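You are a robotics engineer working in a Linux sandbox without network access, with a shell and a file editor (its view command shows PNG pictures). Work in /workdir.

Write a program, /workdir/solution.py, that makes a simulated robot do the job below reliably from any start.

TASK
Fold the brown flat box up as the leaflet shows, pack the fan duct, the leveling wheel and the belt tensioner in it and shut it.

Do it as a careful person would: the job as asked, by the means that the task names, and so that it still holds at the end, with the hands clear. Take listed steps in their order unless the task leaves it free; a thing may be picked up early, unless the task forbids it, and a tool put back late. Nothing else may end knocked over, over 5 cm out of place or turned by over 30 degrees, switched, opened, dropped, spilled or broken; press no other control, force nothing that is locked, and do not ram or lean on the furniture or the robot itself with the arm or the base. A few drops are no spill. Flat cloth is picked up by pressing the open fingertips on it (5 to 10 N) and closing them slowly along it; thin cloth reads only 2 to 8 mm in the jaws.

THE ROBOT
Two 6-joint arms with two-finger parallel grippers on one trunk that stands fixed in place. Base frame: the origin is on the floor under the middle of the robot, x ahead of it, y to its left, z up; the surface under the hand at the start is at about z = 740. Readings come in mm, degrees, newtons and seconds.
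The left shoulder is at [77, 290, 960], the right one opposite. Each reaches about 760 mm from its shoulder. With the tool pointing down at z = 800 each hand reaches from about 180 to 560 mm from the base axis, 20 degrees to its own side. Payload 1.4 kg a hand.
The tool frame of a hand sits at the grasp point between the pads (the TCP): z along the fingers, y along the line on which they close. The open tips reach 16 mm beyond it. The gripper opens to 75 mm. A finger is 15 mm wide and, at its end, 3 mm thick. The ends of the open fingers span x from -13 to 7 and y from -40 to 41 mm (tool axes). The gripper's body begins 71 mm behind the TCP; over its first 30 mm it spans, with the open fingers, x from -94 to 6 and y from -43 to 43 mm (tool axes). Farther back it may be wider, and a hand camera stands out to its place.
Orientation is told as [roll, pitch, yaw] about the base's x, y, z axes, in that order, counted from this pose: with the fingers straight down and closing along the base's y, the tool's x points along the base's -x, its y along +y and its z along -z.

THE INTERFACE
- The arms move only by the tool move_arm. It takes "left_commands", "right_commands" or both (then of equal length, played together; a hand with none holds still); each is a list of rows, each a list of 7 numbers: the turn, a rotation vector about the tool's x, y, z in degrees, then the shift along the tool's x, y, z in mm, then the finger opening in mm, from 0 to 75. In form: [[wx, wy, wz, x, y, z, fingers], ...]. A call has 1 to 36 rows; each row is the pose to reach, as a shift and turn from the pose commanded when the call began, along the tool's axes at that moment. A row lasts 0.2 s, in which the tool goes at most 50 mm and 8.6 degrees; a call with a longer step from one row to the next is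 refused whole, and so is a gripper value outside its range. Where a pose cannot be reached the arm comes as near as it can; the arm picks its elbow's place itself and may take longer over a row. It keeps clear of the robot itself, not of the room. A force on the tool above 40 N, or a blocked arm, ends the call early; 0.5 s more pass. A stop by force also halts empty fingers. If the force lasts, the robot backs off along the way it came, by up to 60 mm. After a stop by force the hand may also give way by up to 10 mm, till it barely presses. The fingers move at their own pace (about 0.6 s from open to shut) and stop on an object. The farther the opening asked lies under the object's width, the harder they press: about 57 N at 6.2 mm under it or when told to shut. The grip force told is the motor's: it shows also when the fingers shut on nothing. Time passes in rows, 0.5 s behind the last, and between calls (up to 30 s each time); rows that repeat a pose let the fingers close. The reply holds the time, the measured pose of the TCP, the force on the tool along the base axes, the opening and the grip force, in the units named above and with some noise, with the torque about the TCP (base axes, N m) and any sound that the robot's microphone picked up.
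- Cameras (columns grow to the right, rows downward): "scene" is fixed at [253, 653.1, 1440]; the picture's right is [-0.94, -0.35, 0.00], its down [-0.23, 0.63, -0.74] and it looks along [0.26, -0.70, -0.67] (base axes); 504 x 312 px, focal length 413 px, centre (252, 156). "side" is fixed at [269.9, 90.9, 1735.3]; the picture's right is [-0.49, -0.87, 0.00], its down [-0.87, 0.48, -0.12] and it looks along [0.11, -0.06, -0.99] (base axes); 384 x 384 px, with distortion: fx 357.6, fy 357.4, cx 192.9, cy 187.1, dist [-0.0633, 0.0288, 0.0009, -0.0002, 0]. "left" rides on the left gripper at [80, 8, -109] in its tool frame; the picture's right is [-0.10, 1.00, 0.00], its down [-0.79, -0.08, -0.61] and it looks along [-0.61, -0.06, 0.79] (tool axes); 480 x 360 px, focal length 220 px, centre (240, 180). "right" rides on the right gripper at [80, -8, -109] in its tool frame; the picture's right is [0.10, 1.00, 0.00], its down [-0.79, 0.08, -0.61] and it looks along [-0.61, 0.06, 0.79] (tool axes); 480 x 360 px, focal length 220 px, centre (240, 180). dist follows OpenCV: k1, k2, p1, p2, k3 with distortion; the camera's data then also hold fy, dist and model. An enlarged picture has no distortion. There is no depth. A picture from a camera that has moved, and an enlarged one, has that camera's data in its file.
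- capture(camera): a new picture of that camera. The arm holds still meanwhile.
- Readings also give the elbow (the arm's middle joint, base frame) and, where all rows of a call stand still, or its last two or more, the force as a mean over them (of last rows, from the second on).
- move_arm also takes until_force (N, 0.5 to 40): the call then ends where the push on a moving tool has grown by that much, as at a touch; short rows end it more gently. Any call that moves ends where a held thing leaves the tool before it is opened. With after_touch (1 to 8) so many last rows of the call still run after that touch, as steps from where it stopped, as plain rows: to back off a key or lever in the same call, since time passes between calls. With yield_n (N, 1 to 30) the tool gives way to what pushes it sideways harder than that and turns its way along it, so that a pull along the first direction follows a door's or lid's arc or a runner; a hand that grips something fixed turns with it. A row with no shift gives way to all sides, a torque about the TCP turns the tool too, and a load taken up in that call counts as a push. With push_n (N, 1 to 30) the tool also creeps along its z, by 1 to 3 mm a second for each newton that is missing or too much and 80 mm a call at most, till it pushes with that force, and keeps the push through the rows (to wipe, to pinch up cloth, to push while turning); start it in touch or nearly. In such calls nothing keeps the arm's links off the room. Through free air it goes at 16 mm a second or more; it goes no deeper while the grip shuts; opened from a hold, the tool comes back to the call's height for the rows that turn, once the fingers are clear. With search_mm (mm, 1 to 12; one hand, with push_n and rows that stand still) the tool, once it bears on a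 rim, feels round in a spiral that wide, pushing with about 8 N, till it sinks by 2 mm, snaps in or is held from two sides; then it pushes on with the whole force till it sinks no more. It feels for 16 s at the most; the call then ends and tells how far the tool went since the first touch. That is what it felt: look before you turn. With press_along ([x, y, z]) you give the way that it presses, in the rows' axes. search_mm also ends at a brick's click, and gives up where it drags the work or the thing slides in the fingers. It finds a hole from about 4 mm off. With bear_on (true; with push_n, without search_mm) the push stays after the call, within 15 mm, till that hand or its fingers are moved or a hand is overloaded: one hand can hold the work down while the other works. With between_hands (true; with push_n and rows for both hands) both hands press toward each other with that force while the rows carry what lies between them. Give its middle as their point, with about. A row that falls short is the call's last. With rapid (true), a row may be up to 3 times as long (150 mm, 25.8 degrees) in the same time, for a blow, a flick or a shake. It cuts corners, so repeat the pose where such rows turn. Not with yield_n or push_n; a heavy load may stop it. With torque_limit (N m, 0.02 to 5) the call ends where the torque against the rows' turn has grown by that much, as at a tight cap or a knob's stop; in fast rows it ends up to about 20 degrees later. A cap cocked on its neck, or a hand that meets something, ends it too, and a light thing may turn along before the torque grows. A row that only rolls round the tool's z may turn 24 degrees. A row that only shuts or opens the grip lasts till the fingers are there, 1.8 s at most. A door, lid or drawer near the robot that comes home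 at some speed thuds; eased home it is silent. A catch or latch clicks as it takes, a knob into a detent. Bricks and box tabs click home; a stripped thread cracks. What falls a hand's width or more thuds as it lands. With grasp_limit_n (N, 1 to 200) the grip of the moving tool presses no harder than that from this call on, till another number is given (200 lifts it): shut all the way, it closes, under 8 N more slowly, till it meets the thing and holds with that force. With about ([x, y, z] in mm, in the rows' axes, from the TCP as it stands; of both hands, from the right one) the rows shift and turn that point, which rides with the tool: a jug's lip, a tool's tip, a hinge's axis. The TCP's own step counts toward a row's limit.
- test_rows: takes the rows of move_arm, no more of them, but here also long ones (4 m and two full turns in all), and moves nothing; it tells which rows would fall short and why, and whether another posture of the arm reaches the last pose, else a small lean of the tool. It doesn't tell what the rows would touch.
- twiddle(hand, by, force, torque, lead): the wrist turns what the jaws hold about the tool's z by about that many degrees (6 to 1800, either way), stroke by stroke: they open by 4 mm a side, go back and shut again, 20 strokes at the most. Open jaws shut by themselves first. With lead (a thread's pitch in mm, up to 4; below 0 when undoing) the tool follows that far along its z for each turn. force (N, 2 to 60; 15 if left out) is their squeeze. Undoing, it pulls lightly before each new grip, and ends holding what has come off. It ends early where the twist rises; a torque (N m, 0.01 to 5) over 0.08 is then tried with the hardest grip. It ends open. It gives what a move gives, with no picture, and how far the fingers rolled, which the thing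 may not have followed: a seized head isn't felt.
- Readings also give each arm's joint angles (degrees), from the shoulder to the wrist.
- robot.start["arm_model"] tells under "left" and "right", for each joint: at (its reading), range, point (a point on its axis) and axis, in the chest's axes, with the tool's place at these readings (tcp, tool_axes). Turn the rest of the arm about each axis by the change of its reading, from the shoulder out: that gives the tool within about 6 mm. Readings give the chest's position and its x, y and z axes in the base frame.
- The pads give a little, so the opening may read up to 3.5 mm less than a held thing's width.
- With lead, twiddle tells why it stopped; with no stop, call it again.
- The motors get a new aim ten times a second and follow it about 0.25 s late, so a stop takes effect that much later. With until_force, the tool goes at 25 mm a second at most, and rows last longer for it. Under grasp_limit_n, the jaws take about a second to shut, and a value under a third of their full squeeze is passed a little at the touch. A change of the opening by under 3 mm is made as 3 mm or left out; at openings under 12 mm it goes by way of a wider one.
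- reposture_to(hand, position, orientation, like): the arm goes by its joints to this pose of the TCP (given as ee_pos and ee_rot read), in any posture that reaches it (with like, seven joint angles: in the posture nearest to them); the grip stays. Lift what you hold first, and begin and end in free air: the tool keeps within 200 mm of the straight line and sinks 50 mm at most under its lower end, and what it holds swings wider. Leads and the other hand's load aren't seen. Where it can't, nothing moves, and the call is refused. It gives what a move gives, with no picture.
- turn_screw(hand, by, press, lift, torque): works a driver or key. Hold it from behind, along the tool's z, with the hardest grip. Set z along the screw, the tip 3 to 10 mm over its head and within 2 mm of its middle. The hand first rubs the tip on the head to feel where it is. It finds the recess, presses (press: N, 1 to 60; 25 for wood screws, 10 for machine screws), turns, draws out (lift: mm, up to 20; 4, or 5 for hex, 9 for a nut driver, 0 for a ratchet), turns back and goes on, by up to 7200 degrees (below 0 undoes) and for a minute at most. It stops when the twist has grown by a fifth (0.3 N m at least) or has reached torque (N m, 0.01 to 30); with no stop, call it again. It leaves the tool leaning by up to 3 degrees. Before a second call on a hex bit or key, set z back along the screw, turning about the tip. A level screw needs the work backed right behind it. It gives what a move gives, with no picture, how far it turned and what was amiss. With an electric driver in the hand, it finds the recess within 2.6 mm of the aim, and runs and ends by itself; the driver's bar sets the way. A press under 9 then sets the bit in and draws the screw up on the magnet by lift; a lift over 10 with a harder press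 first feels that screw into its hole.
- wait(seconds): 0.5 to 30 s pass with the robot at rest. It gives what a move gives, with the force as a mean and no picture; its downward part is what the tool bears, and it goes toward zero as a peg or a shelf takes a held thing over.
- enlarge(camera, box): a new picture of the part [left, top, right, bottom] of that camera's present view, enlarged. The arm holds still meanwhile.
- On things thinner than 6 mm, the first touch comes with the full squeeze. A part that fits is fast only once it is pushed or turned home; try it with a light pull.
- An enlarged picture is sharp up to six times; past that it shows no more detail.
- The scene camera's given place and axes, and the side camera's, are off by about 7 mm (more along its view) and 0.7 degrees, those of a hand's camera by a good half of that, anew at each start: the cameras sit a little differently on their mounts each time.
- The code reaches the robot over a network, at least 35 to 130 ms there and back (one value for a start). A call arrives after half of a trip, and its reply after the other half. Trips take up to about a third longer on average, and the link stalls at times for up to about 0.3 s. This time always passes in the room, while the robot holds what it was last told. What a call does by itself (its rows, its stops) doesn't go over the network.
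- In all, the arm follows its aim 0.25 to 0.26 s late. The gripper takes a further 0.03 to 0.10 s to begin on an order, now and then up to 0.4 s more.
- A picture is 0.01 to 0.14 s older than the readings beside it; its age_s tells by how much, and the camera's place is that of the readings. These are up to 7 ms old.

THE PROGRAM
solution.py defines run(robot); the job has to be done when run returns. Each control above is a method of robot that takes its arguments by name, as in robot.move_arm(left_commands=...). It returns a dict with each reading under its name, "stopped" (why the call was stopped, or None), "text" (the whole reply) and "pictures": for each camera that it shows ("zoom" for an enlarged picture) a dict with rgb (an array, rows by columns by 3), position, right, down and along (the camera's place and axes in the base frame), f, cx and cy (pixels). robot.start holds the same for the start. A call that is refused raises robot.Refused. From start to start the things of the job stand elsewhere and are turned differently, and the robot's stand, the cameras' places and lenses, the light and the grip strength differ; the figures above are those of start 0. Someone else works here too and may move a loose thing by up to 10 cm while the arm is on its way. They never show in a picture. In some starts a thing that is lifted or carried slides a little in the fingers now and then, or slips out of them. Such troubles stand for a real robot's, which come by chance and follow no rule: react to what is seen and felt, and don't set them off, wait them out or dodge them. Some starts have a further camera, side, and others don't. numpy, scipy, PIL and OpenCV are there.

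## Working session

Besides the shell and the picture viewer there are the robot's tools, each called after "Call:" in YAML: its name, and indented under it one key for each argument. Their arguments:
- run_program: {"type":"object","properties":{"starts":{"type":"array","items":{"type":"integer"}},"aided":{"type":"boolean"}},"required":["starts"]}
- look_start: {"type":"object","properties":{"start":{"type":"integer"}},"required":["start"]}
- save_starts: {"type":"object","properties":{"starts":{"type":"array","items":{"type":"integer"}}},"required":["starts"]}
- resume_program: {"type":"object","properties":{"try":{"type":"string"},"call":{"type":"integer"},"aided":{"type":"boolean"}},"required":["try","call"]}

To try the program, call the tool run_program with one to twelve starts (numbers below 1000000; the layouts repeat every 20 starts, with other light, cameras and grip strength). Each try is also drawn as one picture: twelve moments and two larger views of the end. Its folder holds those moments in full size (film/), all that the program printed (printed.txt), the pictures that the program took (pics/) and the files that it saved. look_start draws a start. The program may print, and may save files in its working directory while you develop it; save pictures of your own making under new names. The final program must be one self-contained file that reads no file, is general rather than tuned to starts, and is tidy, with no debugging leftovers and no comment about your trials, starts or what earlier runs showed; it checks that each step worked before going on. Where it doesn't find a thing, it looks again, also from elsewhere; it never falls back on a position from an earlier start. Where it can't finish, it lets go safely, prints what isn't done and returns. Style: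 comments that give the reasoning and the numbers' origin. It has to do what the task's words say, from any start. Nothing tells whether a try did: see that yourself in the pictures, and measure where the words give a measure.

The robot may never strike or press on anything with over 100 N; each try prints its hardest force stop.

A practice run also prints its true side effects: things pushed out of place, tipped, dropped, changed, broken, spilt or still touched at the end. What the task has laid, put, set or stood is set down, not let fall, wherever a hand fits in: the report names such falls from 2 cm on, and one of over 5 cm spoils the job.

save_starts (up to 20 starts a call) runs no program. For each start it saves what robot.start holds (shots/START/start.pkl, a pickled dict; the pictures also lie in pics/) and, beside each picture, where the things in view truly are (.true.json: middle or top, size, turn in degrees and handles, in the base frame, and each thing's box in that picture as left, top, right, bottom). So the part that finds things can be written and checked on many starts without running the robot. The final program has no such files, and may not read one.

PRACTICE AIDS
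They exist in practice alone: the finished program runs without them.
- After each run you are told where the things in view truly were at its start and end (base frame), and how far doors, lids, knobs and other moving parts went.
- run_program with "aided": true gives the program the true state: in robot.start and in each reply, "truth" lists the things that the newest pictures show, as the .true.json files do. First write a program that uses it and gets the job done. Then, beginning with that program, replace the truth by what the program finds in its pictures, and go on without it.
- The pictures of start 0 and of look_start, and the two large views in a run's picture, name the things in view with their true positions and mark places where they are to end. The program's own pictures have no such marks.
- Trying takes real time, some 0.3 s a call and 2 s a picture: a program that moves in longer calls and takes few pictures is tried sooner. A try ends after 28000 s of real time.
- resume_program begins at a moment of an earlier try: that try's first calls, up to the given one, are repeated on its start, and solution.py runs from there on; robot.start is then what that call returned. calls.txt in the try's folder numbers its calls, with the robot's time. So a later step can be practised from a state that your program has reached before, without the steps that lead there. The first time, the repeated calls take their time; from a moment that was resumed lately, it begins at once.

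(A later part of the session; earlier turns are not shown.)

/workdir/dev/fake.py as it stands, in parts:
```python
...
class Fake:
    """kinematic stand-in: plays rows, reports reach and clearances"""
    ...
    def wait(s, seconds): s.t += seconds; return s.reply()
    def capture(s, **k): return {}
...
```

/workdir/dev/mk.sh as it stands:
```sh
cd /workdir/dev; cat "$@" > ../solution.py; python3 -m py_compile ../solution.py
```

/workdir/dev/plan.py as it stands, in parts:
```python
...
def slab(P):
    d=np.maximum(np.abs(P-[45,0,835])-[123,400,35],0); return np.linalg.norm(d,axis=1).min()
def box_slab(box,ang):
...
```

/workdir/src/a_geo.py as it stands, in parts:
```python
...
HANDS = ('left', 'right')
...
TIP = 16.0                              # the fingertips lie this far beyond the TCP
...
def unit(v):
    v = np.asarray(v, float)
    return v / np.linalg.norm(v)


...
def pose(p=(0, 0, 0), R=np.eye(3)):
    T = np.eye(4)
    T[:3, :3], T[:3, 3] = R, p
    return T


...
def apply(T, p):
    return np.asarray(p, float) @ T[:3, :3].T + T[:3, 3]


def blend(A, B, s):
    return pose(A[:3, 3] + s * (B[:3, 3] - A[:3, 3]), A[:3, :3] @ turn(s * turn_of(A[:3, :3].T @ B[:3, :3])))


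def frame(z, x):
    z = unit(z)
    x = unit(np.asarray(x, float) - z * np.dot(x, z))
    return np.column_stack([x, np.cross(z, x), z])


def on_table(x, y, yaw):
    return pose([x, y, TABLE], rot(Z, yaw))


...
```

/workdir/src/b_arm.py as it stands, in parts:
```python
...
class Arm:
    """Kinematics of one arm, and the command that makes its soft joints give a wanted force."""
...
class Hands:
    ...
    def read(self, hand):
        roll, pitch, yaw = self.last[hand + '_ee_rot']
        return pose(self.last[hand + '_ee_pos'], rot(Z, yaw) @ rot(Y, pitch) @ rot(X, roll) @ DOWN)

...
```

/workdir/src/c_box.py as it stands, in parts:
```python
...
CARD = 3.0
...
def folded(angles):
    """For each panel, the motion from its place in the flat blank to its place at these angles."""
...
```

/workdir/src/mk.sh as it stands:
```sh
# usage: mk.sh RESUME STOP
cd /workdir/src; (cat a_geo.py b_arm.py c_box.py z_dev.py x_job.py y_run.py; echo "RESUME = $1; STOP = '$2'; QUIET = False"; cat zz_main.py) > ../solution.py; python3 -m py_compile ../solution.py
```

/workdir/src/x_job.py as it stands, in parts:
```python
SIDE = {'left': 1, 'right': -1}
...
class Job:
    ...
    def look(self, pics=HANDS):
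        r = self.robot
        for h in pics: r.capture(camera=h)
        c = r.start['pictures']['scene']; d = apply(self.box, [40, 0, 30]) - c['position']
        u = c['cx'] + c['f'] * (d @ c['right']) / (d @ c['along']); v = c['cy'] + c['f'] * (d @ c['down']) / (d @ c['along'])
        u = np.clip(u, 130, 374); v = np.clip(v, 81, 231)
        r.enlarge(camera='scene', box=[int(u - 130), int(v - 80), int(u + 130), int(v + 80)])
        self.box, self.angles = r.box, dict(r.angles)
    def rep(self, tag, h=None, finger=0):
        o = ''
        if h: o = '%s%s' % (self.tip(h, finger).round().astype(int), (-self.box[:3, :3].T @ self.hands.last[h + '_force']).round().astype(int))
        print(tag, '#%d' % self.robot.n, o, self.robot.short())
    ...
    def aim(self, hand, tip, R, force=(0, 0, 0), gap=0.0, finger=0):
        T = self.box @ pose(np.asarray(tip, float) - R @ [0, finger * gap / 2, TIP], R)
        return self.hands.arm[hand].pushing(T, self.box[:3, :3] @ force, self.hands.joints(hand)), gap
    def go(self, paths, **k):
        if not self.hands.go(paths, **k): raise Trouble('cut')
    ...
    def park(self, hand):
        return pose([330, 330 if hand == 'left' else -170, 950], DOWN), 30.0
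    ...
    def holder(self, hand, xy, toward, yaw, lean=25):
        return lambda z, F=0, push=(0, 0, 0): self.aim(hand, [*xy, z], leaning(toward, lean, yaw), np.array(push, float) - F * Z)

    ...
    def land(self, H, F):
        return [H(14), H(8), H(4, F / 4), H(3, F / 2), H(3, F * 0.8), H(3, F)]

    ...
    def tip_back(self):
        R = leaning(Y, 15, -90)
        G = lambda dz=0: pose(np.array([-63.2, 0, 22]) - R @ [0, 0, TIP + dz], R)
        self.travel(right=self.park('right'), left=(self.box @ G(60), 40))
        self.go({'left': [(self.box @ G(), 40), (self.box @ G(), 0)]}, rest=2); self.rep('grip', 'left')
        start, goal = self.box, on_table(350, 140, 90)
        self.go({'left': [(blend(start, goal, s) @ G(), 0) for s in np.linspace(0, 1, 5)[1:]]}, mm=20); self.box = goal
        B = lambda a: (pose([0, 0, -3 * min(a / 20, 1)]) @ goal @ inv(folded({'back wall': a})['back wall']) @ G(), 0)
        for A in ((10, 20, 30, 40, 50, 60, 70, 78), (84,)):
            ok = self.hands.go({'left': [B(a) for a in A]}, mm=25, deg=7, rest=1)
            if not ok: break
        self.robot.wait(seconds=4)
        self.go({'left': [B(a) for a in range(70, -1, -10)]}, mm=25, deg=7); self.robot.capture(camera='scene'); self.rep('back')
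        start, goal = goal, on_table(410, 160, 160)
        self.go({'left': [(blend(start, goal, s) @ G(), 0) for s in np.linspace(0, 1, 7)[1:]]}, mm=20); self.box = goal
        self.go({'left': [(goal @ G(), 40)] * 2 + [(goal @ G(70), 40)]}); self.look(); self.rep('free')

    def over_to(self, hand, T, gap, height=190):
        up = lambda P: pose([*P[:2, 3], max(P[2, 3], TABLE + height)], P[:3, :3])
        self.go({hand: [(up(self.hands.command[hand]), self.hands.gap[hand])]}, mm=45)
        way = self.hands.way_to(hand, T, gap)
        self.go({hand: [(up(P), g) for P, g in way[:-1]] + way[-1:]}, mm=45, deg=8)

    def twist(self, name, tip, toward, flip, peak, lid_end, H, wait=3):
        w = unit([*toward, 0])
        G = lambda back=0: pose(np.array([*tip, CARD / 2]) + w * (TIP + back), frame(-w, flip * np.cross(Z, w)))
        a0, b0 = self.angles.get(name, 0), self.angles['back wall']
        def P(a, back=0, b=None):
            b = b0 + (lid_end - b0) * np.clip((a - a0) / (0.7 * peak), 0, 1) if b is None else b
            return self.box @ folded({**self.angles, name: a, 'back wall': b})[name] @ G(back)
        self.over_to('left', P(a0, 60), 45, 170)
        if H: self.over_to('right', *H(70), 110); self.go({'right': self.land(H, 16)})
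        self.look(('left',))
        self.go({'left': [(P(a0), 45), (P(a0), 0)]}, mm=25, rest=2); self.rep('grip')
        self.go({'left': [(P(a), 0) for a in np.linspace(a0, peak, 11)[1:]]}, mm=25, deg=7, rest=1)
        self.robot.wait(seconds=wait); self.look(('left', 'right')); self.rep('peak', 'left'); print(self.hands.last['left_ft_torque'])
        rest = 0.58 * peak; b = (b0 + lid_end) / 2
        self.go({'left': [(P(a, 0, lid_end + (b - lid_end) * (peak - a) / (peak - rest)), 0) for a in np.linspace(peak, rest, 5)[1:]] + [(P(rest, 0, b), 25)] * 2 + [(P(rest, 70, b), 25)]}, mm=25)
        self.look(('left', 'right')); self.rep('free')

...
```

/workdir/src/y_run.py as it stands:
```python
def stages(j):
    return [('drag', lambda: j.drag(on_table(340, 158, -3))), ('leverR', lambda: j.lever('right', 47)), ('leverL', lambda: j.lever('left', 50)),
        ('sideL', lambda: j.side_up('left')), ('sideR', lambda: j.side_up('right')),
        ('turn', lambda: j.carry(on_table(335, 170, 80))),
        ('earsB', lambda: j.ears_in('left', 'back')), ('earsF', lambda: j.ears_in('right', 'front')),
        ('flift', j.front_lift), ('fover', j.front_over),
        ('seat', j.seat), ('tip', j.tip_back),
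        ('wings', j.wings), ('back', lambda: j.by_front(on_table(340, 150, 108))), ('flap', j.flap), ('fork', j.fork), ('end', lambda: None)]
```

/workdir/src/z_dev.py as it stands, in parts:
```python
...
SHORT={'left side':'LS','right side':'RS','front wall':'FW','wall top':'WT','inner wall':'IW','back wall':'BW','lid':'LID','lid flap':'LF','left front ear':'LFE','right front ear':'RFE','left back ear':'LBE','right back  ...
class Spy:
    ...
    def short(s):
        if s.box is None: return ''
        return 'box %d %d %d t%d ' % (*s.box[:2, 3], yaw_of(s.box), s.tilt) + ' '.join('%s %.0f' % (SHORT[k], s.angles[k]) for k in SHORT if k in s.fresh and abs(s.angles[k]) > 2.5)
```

```bash
cd /workdir/src; sed -i 's/\[45,0,835\])-\[123,400,35\]/[45,0,830])-[123,400,30]/' ../dev/plan.py; python3 - <<'E'
s=open('x_job.py').read()
s=s[:s.index("    def twist(self")]
s=s.replace("""        start, goal = goal, on_table(410, 160, 160)
        self.go({'left': [(blend(start, goal, s) @ G(), 0) for s in np.linspace(0, 1, 7)[1:]]}, mm=20); self.box = goal
""","").replace("on_table(350, 140, 90)","on_table(345, 150, 100)")
s+='''
    def on(self, name, tip, toward, flip):
        w = unit([*toward, 0])
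        def P(angles={}, back=0, gap=0, force=0):
            M = folded({**self.angles, **angles})[name]
            T = M @ pose(np.array([*tip, CARD / 2]) + w * (TIP + back), frame(-w, flip * np.cross(Z, w)))
            return self.aim('left', apply(T, [0, 0, TIP]), T[:3, :3], force * unit([66.5, 0, 0] - T[:3, 3]), gap)
        return P

    def ramp(self, P, a, b, n, **k):
        return [P({key: a[key] + (b[key] - a[key]) * s for key in b}, **k) for s in np.linspace(0, 1, n + 1)[1:]]

    def take(self, P, height=170):
        self.over_to('left', *P(back=50, gap=45), height); self.look(('left',))
        self.go({'left': [P(gap=45), P()]}, mm=25, rest=2); self.rep('grip')

    def leave(self, P):
        self.go({'left': [P(gap=28)] * 2 + [P(back=55, gap=28)]}, mm=25); self.look(); self.rep('free')

    def slide(self, P, goal):
        start, path = self.box, []
        for s in np.linspace(0, 1, 7)[1:]:
            self.box = blend(start, goal, s); path.append(P(back=-1))
        self.go({'left': path}, mm=20, deg=6)

    def upright(self):
        H = self.holder('right', [-15, 10], [-1, 0.3, 0], -90, 28)
        P = self.on('lid flap', (248, 0), (1, 0), 1)
        self.angles.setdefault('lid flap', 0)
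        self.take(P)
        self.over_to('right', *H(70), 110); self.go({'right': self.land(H, 16)})
        A = lambda b, l: {'back wall': b, 'lid': l}
        self.go({'left': self.ramp(P, self.angles, A(75, 20), 6, force=2)}); self.look(()); self.rep('up', 'left')
        self.go({'left': self.ramp(P, A(75, 20), A(38, 78), 6, force=5)}, mm=15); self.robot.wait(seconds=3); self.look(()); self.rep('bent', 'left')
        self.go({'left': self.ramp(P, A(38, 78), A(45, 36), 3)}); self.angles.update(A(45, 36))
        self.go({'right': [H(8), H(70)]}); self.over_to('right', *self.park('right'), 120)
        self.slide(P, on_table(400, 160, 160)); self.leave(P)

    def wings(self):
        H = self.holder('right', [-15, 25], [-.5, 1, 0], -90, 34)
        self.over_to('right', *H(70), 110); self.go({'right': self.land(H, 16)})
        for hand in HANDS:
            s, name = SIDE[hand], hand + ' lid wing'
            P = self.on(name, (203, s * 103), (0.966, s * 0.26), -s)
            self.take(P, 240)
            self.go({'left': self.ramp(P, {name: 0}, {name: 157}, 10)}, rest=1)
            self.robot.wait(seconds=3); self.look(); self.rep('peak', 'left'); print(self.hands.last['left_ft_torque'])
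            self.go({'left': self.ramp(P, {name: 157}, {name: 90}, 4)}); self.angles[name] = 90
            self.leave(P)
        self.go({'right': [H(8), H(70)]}); self.over_to('right', *self.park('right'), 120)

    def flap(self):
        H = self.holder('right', [-15, 10], [-1, 0.3, 0], -90, 28)
        P = self.on('lid flap', (248, 0), (1, 0), 1)
        self.take(P, 240)
        self.slide(P, on_table(340, 150, 105)); self.look(()); self.rep('slid')
        self.over_to('right', *H(70), 110); self.go({'right': self.land(H, 16)})
        peak = {'back wall': 10, 'lid': 18, 'lid flap': 110}; rest = {'back wall': 33, 'lid': 27, 'lid flap': 60}
        self.go({'left': self.ramp(P, self.angles, peak, 10)}, rest=1)
        self.robot.wait(seconds=3); self.look(); self.rep('peak', 'left')
        self.go({'left': self.ramp(P, peak, rest, 5)}); self.angles.update(rest)
        self.leave(P)

    def fork(self):
        L = folded(self.angles)['lid']
        R = L[:3, :3] @ frame(-X, Y)
        F = lambda x, n, gap, f=0: self.aim('left', apply(L, [x, 0, CARD / 2 + n]), R, -f * L[:3, 0], gap, -1)
        self.over_to('left', *F(275, 19, 45), 120); self.look(('left',))
        for P in (((250, 19, 45), (238, 19, 40, 6)), ((225, 19, 28, 8),), ((212, 19, 23, 8),), ((203, 18, 21, 6),), ((203, 4, 0),)):
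            self.go({'left': [F(*p) for p in P]}, mm=8, rest=1); self.robot.capture(camera='left'); self.rep(P[-1][0], 'left', -1); print(self.hands.last['left_finger_gap'])
        self.go({'left': [F(203, 16, 20), F(240, 22, 30), F(280, 22, 30)]}, mm=15); self.look(); self.rep('free')
'''
open('x_job.py','w').write(s)
s=open('y_run.py').read()
s=s[:s.index("        ('wings'")]+"        ('upright', j.upright), ('wings', j.wings), ('flap', j.flap), ('fork', j.fork), ('end', lambda: None)]\n"
open('y_run.py','w').write(s)
s=open('z_dev.py').read()
s=s.replace("for k in SHORT if k in s.fresh and abs(s.angles[k]) > 2.5)","for k in SHORT if k in s.fresh and abs(s.angles[k]) > 2.5 and not (s.angles.get('wall top', 0) > 82 and s.angles.get('inner wall', 0) > 85 and SHORT[k] in 'LS RS FW WT IW LFE RFE LBE RBE'.split()))")
open('z_dev.py','w').write(s)
E
cat > ../dev/d1.py <<'E'
exec(open('/workdir/dev/fake.py').read())
exec(compile(open('/workdir/src/x_job.py').read(),'x','exec'))
ck=pickle.load(open('/workdir/runs/029_start0/ck_tip.pkl','rb'))
f=Fake(st,ck['last']); f.box=ck['box']; j=Job(f); f.job=j; j.hands.last=ck['last']; j.hands.command=dict(f.T); j.hands.gap=dict(f.g); j.angles=dict(ck['job']['angles'])
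j.look=lambda *a:None; j.rep=lambda *a:None
Arm.pushing=lambda s,T,F,q:T
j.tip_back(); j.angles.update({'back wall':36,'lid':0}); j.upright(); j.wings(); j.flap(); j.fork()
E
python3 ../dev/d1.py
```

```text
    1 tip_back:214 travel:38             rows 12 apart 112 margin 11 reach 307-505 
    2 tip_back:215                       rows  6 apart 196 margin 53 reach 303-304 l:front_wall l:inner_wall l:wall_top
    3 tip_back:217                       rows  4 apart 171 margin 55 reach 311-333 l:front_wall l:wall_top
    4 tip_back:220                       rows 17 apart 195 margin 11 reach 197-317 l:inner_wall l:slab l:wall_top
    5 tip_back:220                       rows  2 apart 371 margin  4 reach 224-224 l:slab
    6 tip_back:223                       rows 17 apart 171 margin  9 reach 197-333 l:front_wall l:inner_wall l:slab l:wall_top
    7 tip_back:224                       rows  5 apart 170 margin 50 reach 333-341 
    8 take:245 over_to:228               rows  2 apart 170 margin 36 reach 355-371 
    9 take:245 over_to:230               rows 13 apart 204 margin  3 reach 374-399 
   10 upright:261 take:246               rows  6 apart 453 margin  7 reach 366-385 l:lid_flap
   11 upright:262 over_to:228            rows  1 apart 453 margin 17 reach 394-394 
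   12 upright:262 over_to:230            rows 12 apart 230 margin 21 reach 397-430 
   13 upright:262                        rows  7 apart 232 margin 63 reach 422-426 
   14 upright:264                        rows 12 apart 100 margin 18 reach 335-383 
   15 upright:265                        rows  6 apart  27 margin  8 reach 388-417 
   16 upright:266                        rows  6 apart  55 margin 13 reach 346-402 
   17 upright:267                        rows  4 apart 137 margin 58 reach 422-430 
   18 upright:267 over_to:228            rows  1 apart 125 margin 52 reach 439-439 
   19 upright:267 over_to:230            rows 12 apart 144 margin 17 reach 394-435 
   20 upright:268 slide:255              rows 12 apart 244 margin 28 reach 277-338 l:lid_flap
   21 upright:268 leave:249              rows  5 apart 243 margin 20 reach 277-314 
   22 wings:272 over_to:228              rows  1 apart 248 margin 17 reach 394-394 
   23 wings:272 over_to:230              rows 12 apart 116 margin 20 reach 403-482 
   24 wings:272                          rows  7 apart 120 margin 49 reach 474-478 r:bottom r:table
   25 take:245 over_to:228               rows  1 apart 128 margin 20 reach 315-315 
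   26 take:245 over_to:230               rows 24 apart  26 margin 12 reach 319-378 
   27 wings:276 take:246                 rows  6 apart  44 margin 27 reach 329-346 l:left_lid_wing
   28 wings:277                          rows 31 apart -16 margin 24 reach 292-384 l:left_lid_wing l:lid_flap
[-0.01, -0.01, 0.0]
   29 wings:279                          rows 12 apart -15 margin 25 reach 302-379 l:lid_flap
   30 wings:280 leave:249                rows  5 apart -18 margin 13 reach 379-409 
   31 take:245 over_to:228               rows  1 apart  -3 margin  4 reach 432-432 
   32 take:245 over_to:230               rows 12 apart  11 margin  5 reach 337-428 
   33 wings:276 take:246                 rows  6 apart 135 margin 29 reach 310-327 l:right_lid_wing
   34 wings:277                          rows 31 apart  30 margin 25 reach 297-375 l:lid_flap l:right_lid_wing
[-0.01, -0.01, 0.0]
   35 wings:279                          rows 12 apart  29 margin 26 reach 306-373 l:lid_flap
   36 wings:280 leave:249                rows  5 apart  53 margin 14 reach 373-404 
   37 wings:281                          rows  4 apart  45 margin 45 reach 474-482 
   38 wings:281 over_to:228              rows  1 apart  21 margin 38 reach 490-490 
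   39 wings:281 over_to:230              rows 12 apart  37 margin 17 reach 394-484 
   40 take:245 over_to:228               rows  1 apart 316 margin  4 reach 427-427 
   41 take:245 over_to:230               rows 12 apart 248 margin  6 reach 310-419 
   42 flap:286 take:246                  rows  6 apart 243 margin 25 reach 277-299 l:lid_flap
   43 flap:287 slide:255                 rows 12 apart 257 margin 28 reach 278-330 l:lid_flap
   44 flap:288 over_to:228               rows  1 apart 369 margin 17 reach 394-394 
   45 flap:288 over_to:230               rows 12 apart 136 margin 21 reach 397-436 
   46 flap:288                           rows  7 apart 140 margin 61 reach 428-431 
   47 flap:290                           rows 11 apart  51 margin 27 reach 323-332 l:left_lid_wing l:lid l:lid_flap l:right_lid_wing
   48 flap:292                           rows  5 apart  65 margin 19 reach 330-350 l:lid l:lid_flap l:right_lid_wing
   49 flap:293 leave:249                 rows  5 apart 112 margin  6 reach 350-387 
   50 fork:299 over_to:228               rows  1 apart 112 margin  6 reach 387-387 
   51 fork:299 over_to:230               rows 12 apart 128 margin  7 reach 325-383 
   52 fork:301                           rows  7 apart 179 margin 26 reach 303-321 l:lid_flap
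40.0
   53 fork:301                           rows  3 apart 165 margin 35 reach 296-300 l:lid_flap
28.0
   54 fork:301                           rows  3 apart 154 margin 39 reach 290-293 l:lid_flap
23.0
   55 fork:301                           rows  3 apart 148 margin 42 reach 286-288 l:lid_flap
21.0
   56 fork:301                           rows  2 apart 165 margin 43 reach 285-285 l:lid l:lid_flap
0.0
   57 fork:302                           rows  7 apart 163 margin 23 reach 286-328 l:lid_flap
```

```bash
cd /workdir; ls; ls src dev runs; wc -l src/*.py; cat src/mk.sh
```

```text
__pycache__
dev
mos.py
pics
runs
shots
solution.py
src
start0
tr.py
v
dev:
bot0.py
d1.py
e1.py
e2.py
e3.py
e4.py
ex0.py
fake.py
g1.py
g2.py
lib0.py
mk.sh
plan.py
q.py
s1.py
s2.py
s3.py
s4.py
s5.py
top.py

runs:
002_start0
003_start0
004_start0
005_start0
006_start0
007_start0
008_start0
009_start0
010_start0
011_start0
012_start0
013_start0
014_start0
015_start0
016_start0
017_start0
018_start0
019_start0
020_start0
021_start0
022_start0
023_start0
024_start0
025_start0
026_start0
027_start0
028_start0
029_start0
030_start0
031_start0
032_start0

src:
a_geo.py
b_arm.py
c_box.py
mk.sh
x_job.py
y_run.py
z_dev.py
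zz_main.py
   80 src/a_geo.py
  124 src/b_arm.py
   66 src/c_box.py
  302 src/x_job.py
    8 src/y_run.py
   28 src/z_dev.py
   28 src/zz_main.py
  636 total
# usage: mk.sh RESUME STOP
cd /workdir/src; (cat a_geo.py b_arm.py c_box.py z_dev.py x_job.py y_run.py; echo "RESUME = $1; STOP = '$2'; QUIET = False"; cat zz_main.py) > ../solution.py; python3 -m py_compile ../solution.py
```

```bash
cd /workdir/src; cat a_geo.py b_arm.py c_box.py
```

```text
import re

import cv2
import numpy as np
from scipy.spatial.transform import Rotation

X, Y, Z = np.eye(3)
DOWN = np.diag([-1.0, 1.0, -1.0])       # the tool's axes with the fingers straight down
HANDS = ('left', 'right')
OTHER = {'left': 'right', 'right': 'left'}
TABLE = 740.0
TIP = 16.0                              # the fingertips lie this far beyond the TCP


class Trouble(Exception):
    """A step did not work and trying again did not help."""


# ---------------------------------------------------------------- geometry

def unit(v):
    v = np.asarray(v, float)
    return v / np.linalg.norm(v)


def cos_sin(deg):
    return np.cos(np.radians(deg)), np.sin(np.radians(deg))


def turn(vector):
    """Rotation matrix of a rotation vector in degrees."""
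    return cv2.Rodrigues(np.radians(np.asarray(vector, float)))[0]


def rot(axis, deg):
    return turn(unit(axis) * deg)


def turn_of(R):
    """Rotation vector, in degrees, of a rotation matrix."""
    return np.degrees(Rotation.from_matrix(R).as_rotvec())


def pose(p=(0, 0, 0), R=np.eye(3)):
    T = np.eye(4)
    T[:3, :3], T[:3, 3] = R, p
    return T


def inv(T):
    return pose(-T[:3, :3].T @ T[:3, 3], T[:3, :3].T)


def apply(T, p):
    return np.asarray(p, float) @ T[:3, :3].T + T[:3, 3]


def blend(A, B, s):
    return pose(A[:3, 3] + s * (B[:3, 3] - A[:3, 3]), A[:3, :3] @ turn(s * turn_of(A[:3, :3].T @ B[:3, :3])))


def frame(z, x):
    z = unit(z)
    x = unit(np.asarray(x, float) - z * np.dot(x, z))
    return np.column_stack([x, np.cross(z, x), z])


def on_table(x, y, yaw):
    return pose([x, y, TABLE], rot(Z, yaw))


def yaw_of(T):
    return np.degrees(np.arctan2(T[1, 0], T[0, 0]))


def leaning(toward, deg, yaw=0.0):
    """Tool axes: fingers down and turned by yaw, then the wrist tipped toward a level direction."""
    return rot(np.cross(Z, toward), deg) @ rot(Z, yaw) @ DOWN


# ---------------------------------------------------------------- the arms

JOINTS = [0, 1, 3, 4, 5, 6]                         # the third joint never moves
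STIFFNESS = np.array([75, 75, 75, 13, 12, 12.0])    # N m/rad: torque over lag of each joint


class Arm:
    """Kinematics of one arm, and the command that makes its soft joints give a wanted force."""

    def __init__(self, start, hand):
        model = start['arm_model'][hand]
        self.chest = pose(start['chest position'], np.array(start['chest axes']).T)
        self.zero = np.array(model['at'])[JOINTS]
        self.range = np.array(model['range'])[JOINTS]
        self.points = np.array(model['point'])[JOINTS]
        self.axes = np.array([unit(model['axis'][j]) for j in JOINTS])
        self.tool = pose(model['tcp'], frame(model['tool_axes'][2], model['tool_axes'][0]))

    def forward(self, q):
        """Tool pose and Jacobian (mm and rad per rad) at the joint angles q."""
        T, points, axes = self.chest, [], []
        for point, axis, angle in zip(self.points, self.axes, q - self.zero):
            points.append(apply(T, point))
            axes.append(T[:3, :3] @ axis)
            R = turn(axis * angle)
            T = T @ pose(point - R @ point, R)
        T = T @ self.tool
        return T, np.vstack([np.cross(axes, T[:3, 3] - np.array(points)).T, np.array(axes).T])

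    def solve(self, T, q):
        """Joint angles for the pose T, starting from q, and by how many mm they miss it."""
        weight = np.array([1, 1, 1, 200, 200, 200.0])
        for _ in range(60):
            now, J = self.forward(q)
            error = np.r_[T[:3, 3] - now[:3, 3], np.radians(turn_of(T[:3, :3] @ now[:3, :3].T))] * weight
            if np.linalg.norm(error) < 0.05:
                break
            J = J * weight[:, None]
            step = np.degrees(np.linalg.solve(J.T @ J + 25 * np.eye(6), J.T @ error))
            q = np.clip(q + step * min(1, 20 / np.abs(step).max()), self.range[:, 0], self.range[:, 1])
        return q, np.linalg.norm(error)

    def posture(self, T):
        """Elbow-up joint angles for the pose T, and by how many mm they miss it."""
        wrist = apply(inv(self.chest) @ T, [-44, 0, -200]) - self.points[0]
        heading = -np.degrees(np.arctan2(wrist[1], wrist[0]))
        return min((self.solve(T, np.array([heading, 20, 88, 70, 90, roll])) for roll in (0, 80, -80)),
                   key=lambda found: round(found[1]))

    def pushing(self, T, force, q):
        """The pose to command so that the tool rests at T while its tips push with this force."""
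        q, _ = self.solve(T, q)
        J = self.forward(q)[1]
        torque = J.T @ np.r_[force, np.cross(TIP * T[:3, 2], force)] / 1000
        return self.forward(q + np.degrees(torque / STIFFNESS))[0]


class Hands:
    """Moves both hands through absolute poses and keeps the last readings."""

    def __init__(self, robot):
        self.robot, self.last = robot, robot.start
        self.arm = {h: Arm(robot.start, h) for h in HANDS}
        self.command = {h: self.read(h) for h in HANDS}
        self.gap = {h: self.last[h + '_finger_gap'] for h in HANDS}

    def read(self, hand):
        roll, pitch, yaw = self.last[hand + '_ee_rot']
        return pose(self.last[hand + '_ee_pos'], rot(Z, yaw) @ rot(Y, pitch) @ rot(X, roll) @ DOWN)

    def joints(self, hand):
        return np.array(self.last[hand + '_joint angles'])[JOINTS]

    def go(self, paths, mm=30.0, deg=7.0, rest=0, card=4, **options):
        """Play {hand: [(pose, opening), ...]} together; tells whether the hands got through."""
        count = max(map(len, paths.values()))
        paths = {h: [(self.command[h], self.gap[h])] + p + p[-1:] * (count - len(p)) for h, p in paths.items()}
        rows = {h: [] for h in paths}
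        for i in range(count):
            steps = [inv(p[i][0]) @ p[i + 1][0] for p in paths.values()]
            n = max(int(np.ceil(max(np.linalg.norm(S[:3, 3]) / mm, np.linalg.norm(turn_of(S[:3, :3])) / deg, 0.5)))
                    for S in steps)
            for h, p in paths.items():
                (A, a), (B, b) = p[i:i + 2]
                rows[h] += [(blend(A, B, k / n), a + (b - a) * k / n) for k in range(1, n + 1)]
        rows = {h: r + r[-1:] * rest for h, r in rows.items()}
        for first in range(0, len(next(iter(rows.values()))), 36):
            part = {h: r[first:first + 36] for h, r in rows.items()}
            commands = {h + '_commands': [self.row(h, *row) for row in r] for h, r in part.items()}
            self.last = self.robot.move_arm(**commands, **options)
            for h, r in part.items():
                self.command[h], self.gap[h] = r[-1]
            stopped = self.last['stopped'] or ''
            short = [self.last[k] for k in self.last if 'out of reach' in k]
            if stopped or short:
                # A stop makes the measured poses the commanded ones, for both hands.
                ahead = {h: [(self.command[h], self.gap[h])] for h in HANDS}
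                for h in HANDS if stopped else paths:
                    self.command[h] = self.read(h)
                if card and 'left the tool' in stopped:
                    row = first + int(re.search(r'row (\d+)', stopped).group(1)) - 1
                    ahead.update({h: r[min(row, len(r) - 1):] for h, r in rows.items()})
                    print('  (on after:', stopped[:40], ')')
                    return self.go(ahead, mm, deg, 0, card - 1, **options)
                print('  move cut short:', stopped or short[0])
                return False
        return True

    def way_to(self, hand, T, gap):
        """A free way to the pose T. It is even in the joints, so the wrist never winds the wrong way round."""
        arm, start = self.arm[hand], self.command[hand]
        first, last = arm.solve(start, self.joints(hand))[0], arm.posture(T)[0]
        path = []
        for s in np.linspace(0, 1, 7)[1:-1]:
            step = arm.forward(first + s * (last - first))[0]
            step[2, 3] = max(step[2, 3], start[2, 3] + s * (T[2, 3] - start[2, 3]))
            path.append((step, self.gap[hand] + s * (gap - self.gap[hand])))
        return path + [(T, gap)]

    def row(self, hand, T, gap):
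        step = inv(self.command[hand]) @ T
        return [float(v) for v in (*turn_of(step[:3, :3]), *step[:3, 3], np.clip(gap, 0, 75))]


# ---------------------------------------------------------------- the box
# Box frame: origin on the table under the middle of the bottom, x toward the lid, z up.
# The outlines (mm) were measured in close pictures of the flat blank.

CARD = 3.0
SPRING_BACK = 25.0      # degrees that a crease gives back when it is let go
CREASE = 1.7            # N mm that each mm of a crease's length takes to yield


def both_halves(half):
    return half + [(x, -y) for x, y in half[::-1]]


def blank():
    """name: (parent, point on the crease, direction from the crease to the free edge, outline)."""
    panels = {
        'bottom': (None, (0, 0), (1, 0), both_halves([(-66.5, 81.5), (66.5, 81.5)])),
        'front wall': ('bottom', (-66.5, 0), (-1, 0), both_halves([(-109.7, 83), (-66.5, 83)])),
        'wall top': ('front wall', (-109.7, 0), (-1, 0), both_halves([(-116.2, 79), (-109.7, 79)])),
        'inner wall': ('wall top', (-116.2, 0), (-1, 0), both_halves(
            [(-158, 28), (-160.5, 28), (-160.5, 61), (-158, 61), (-158, 77), (-116.2, 79)])),
        'back wall': ('bottom', (66.5, 0), (1, 0), both_halves([(66.5, 81.5), (110, 81.5)])),
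        'lid': ('back wall', (110, 0), (1, 0), both_halves([(110, 77), (233, 77)])),
        'lid flap': ('lid', (233, 0), (1, 0), both_halves([(233, 71.5), (268, 60)])),
    }
    for hand, s in zip(HANDS, (1, -1)):
        def mirrored(*points):
            return [(x, s * y) for x, y in points][::s]
        side = hand + ' side'
        panels[side] = ('bottom', (0, s * 81.5), (0, s), mirrored((-63, 81.5), (-63, 125), (63.3, 125), (63.3, 81.5)))
        panels[hand + ' front ear'] = (side, (-63, s * 104), (-1, 0), mirrored(
            (-119.5, 85), (-119.5, 113), (-101.5, 123), (-63, 123), (-63, 85)))
        panels[hand + ' back ear'] = (side, (63.3, s * 104), (1, 0), mirrored(
            (63.3, 85), (63.3, 123), (95, 123), (114, 112), (114, 85)))
        panels[hand + ' lid wing'] = ('lid', (171.5, s * 77), (0, s), mirrored(
            (117, 77), (124, 92), (138, 104), (156, 111.5), (213.5, 111.5), (226, 77)))
    return panels


PANELS = blank()
CREASES = [name for name in PANELS if name != 'bottom']


def crease_frame(name):
    """In the flat blank: origin on the crease, x toward the free edge, z out of the inner face."""
    _, point, out, _ = PANELS[name]
    return pose([*point, CARD / 2], frame(Z, [*out, 0]))


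CREASE_FRAME = {name: crease_frame(name) for name in PANELS}


def folded(angles):
    """For each panel, the motion from its place in the flat blank to its place at these angles."""
    motion = {'bottom': np.eye(4)}
    for name in CREASES:
        C = CREASE_FRAME[name]
        motion[name] = motion[PANELS[name][0]] @ C @ pose(R=turn(-Y * angles.get(name, 0.0))) @ inv(C)
    return motion


def panel_frame(name, angles):
    """The crease frame of a panel, carried along to where the panel stands at these angles."""
    return folded(angles)[name] @ CREASE_FRAME[name]
```

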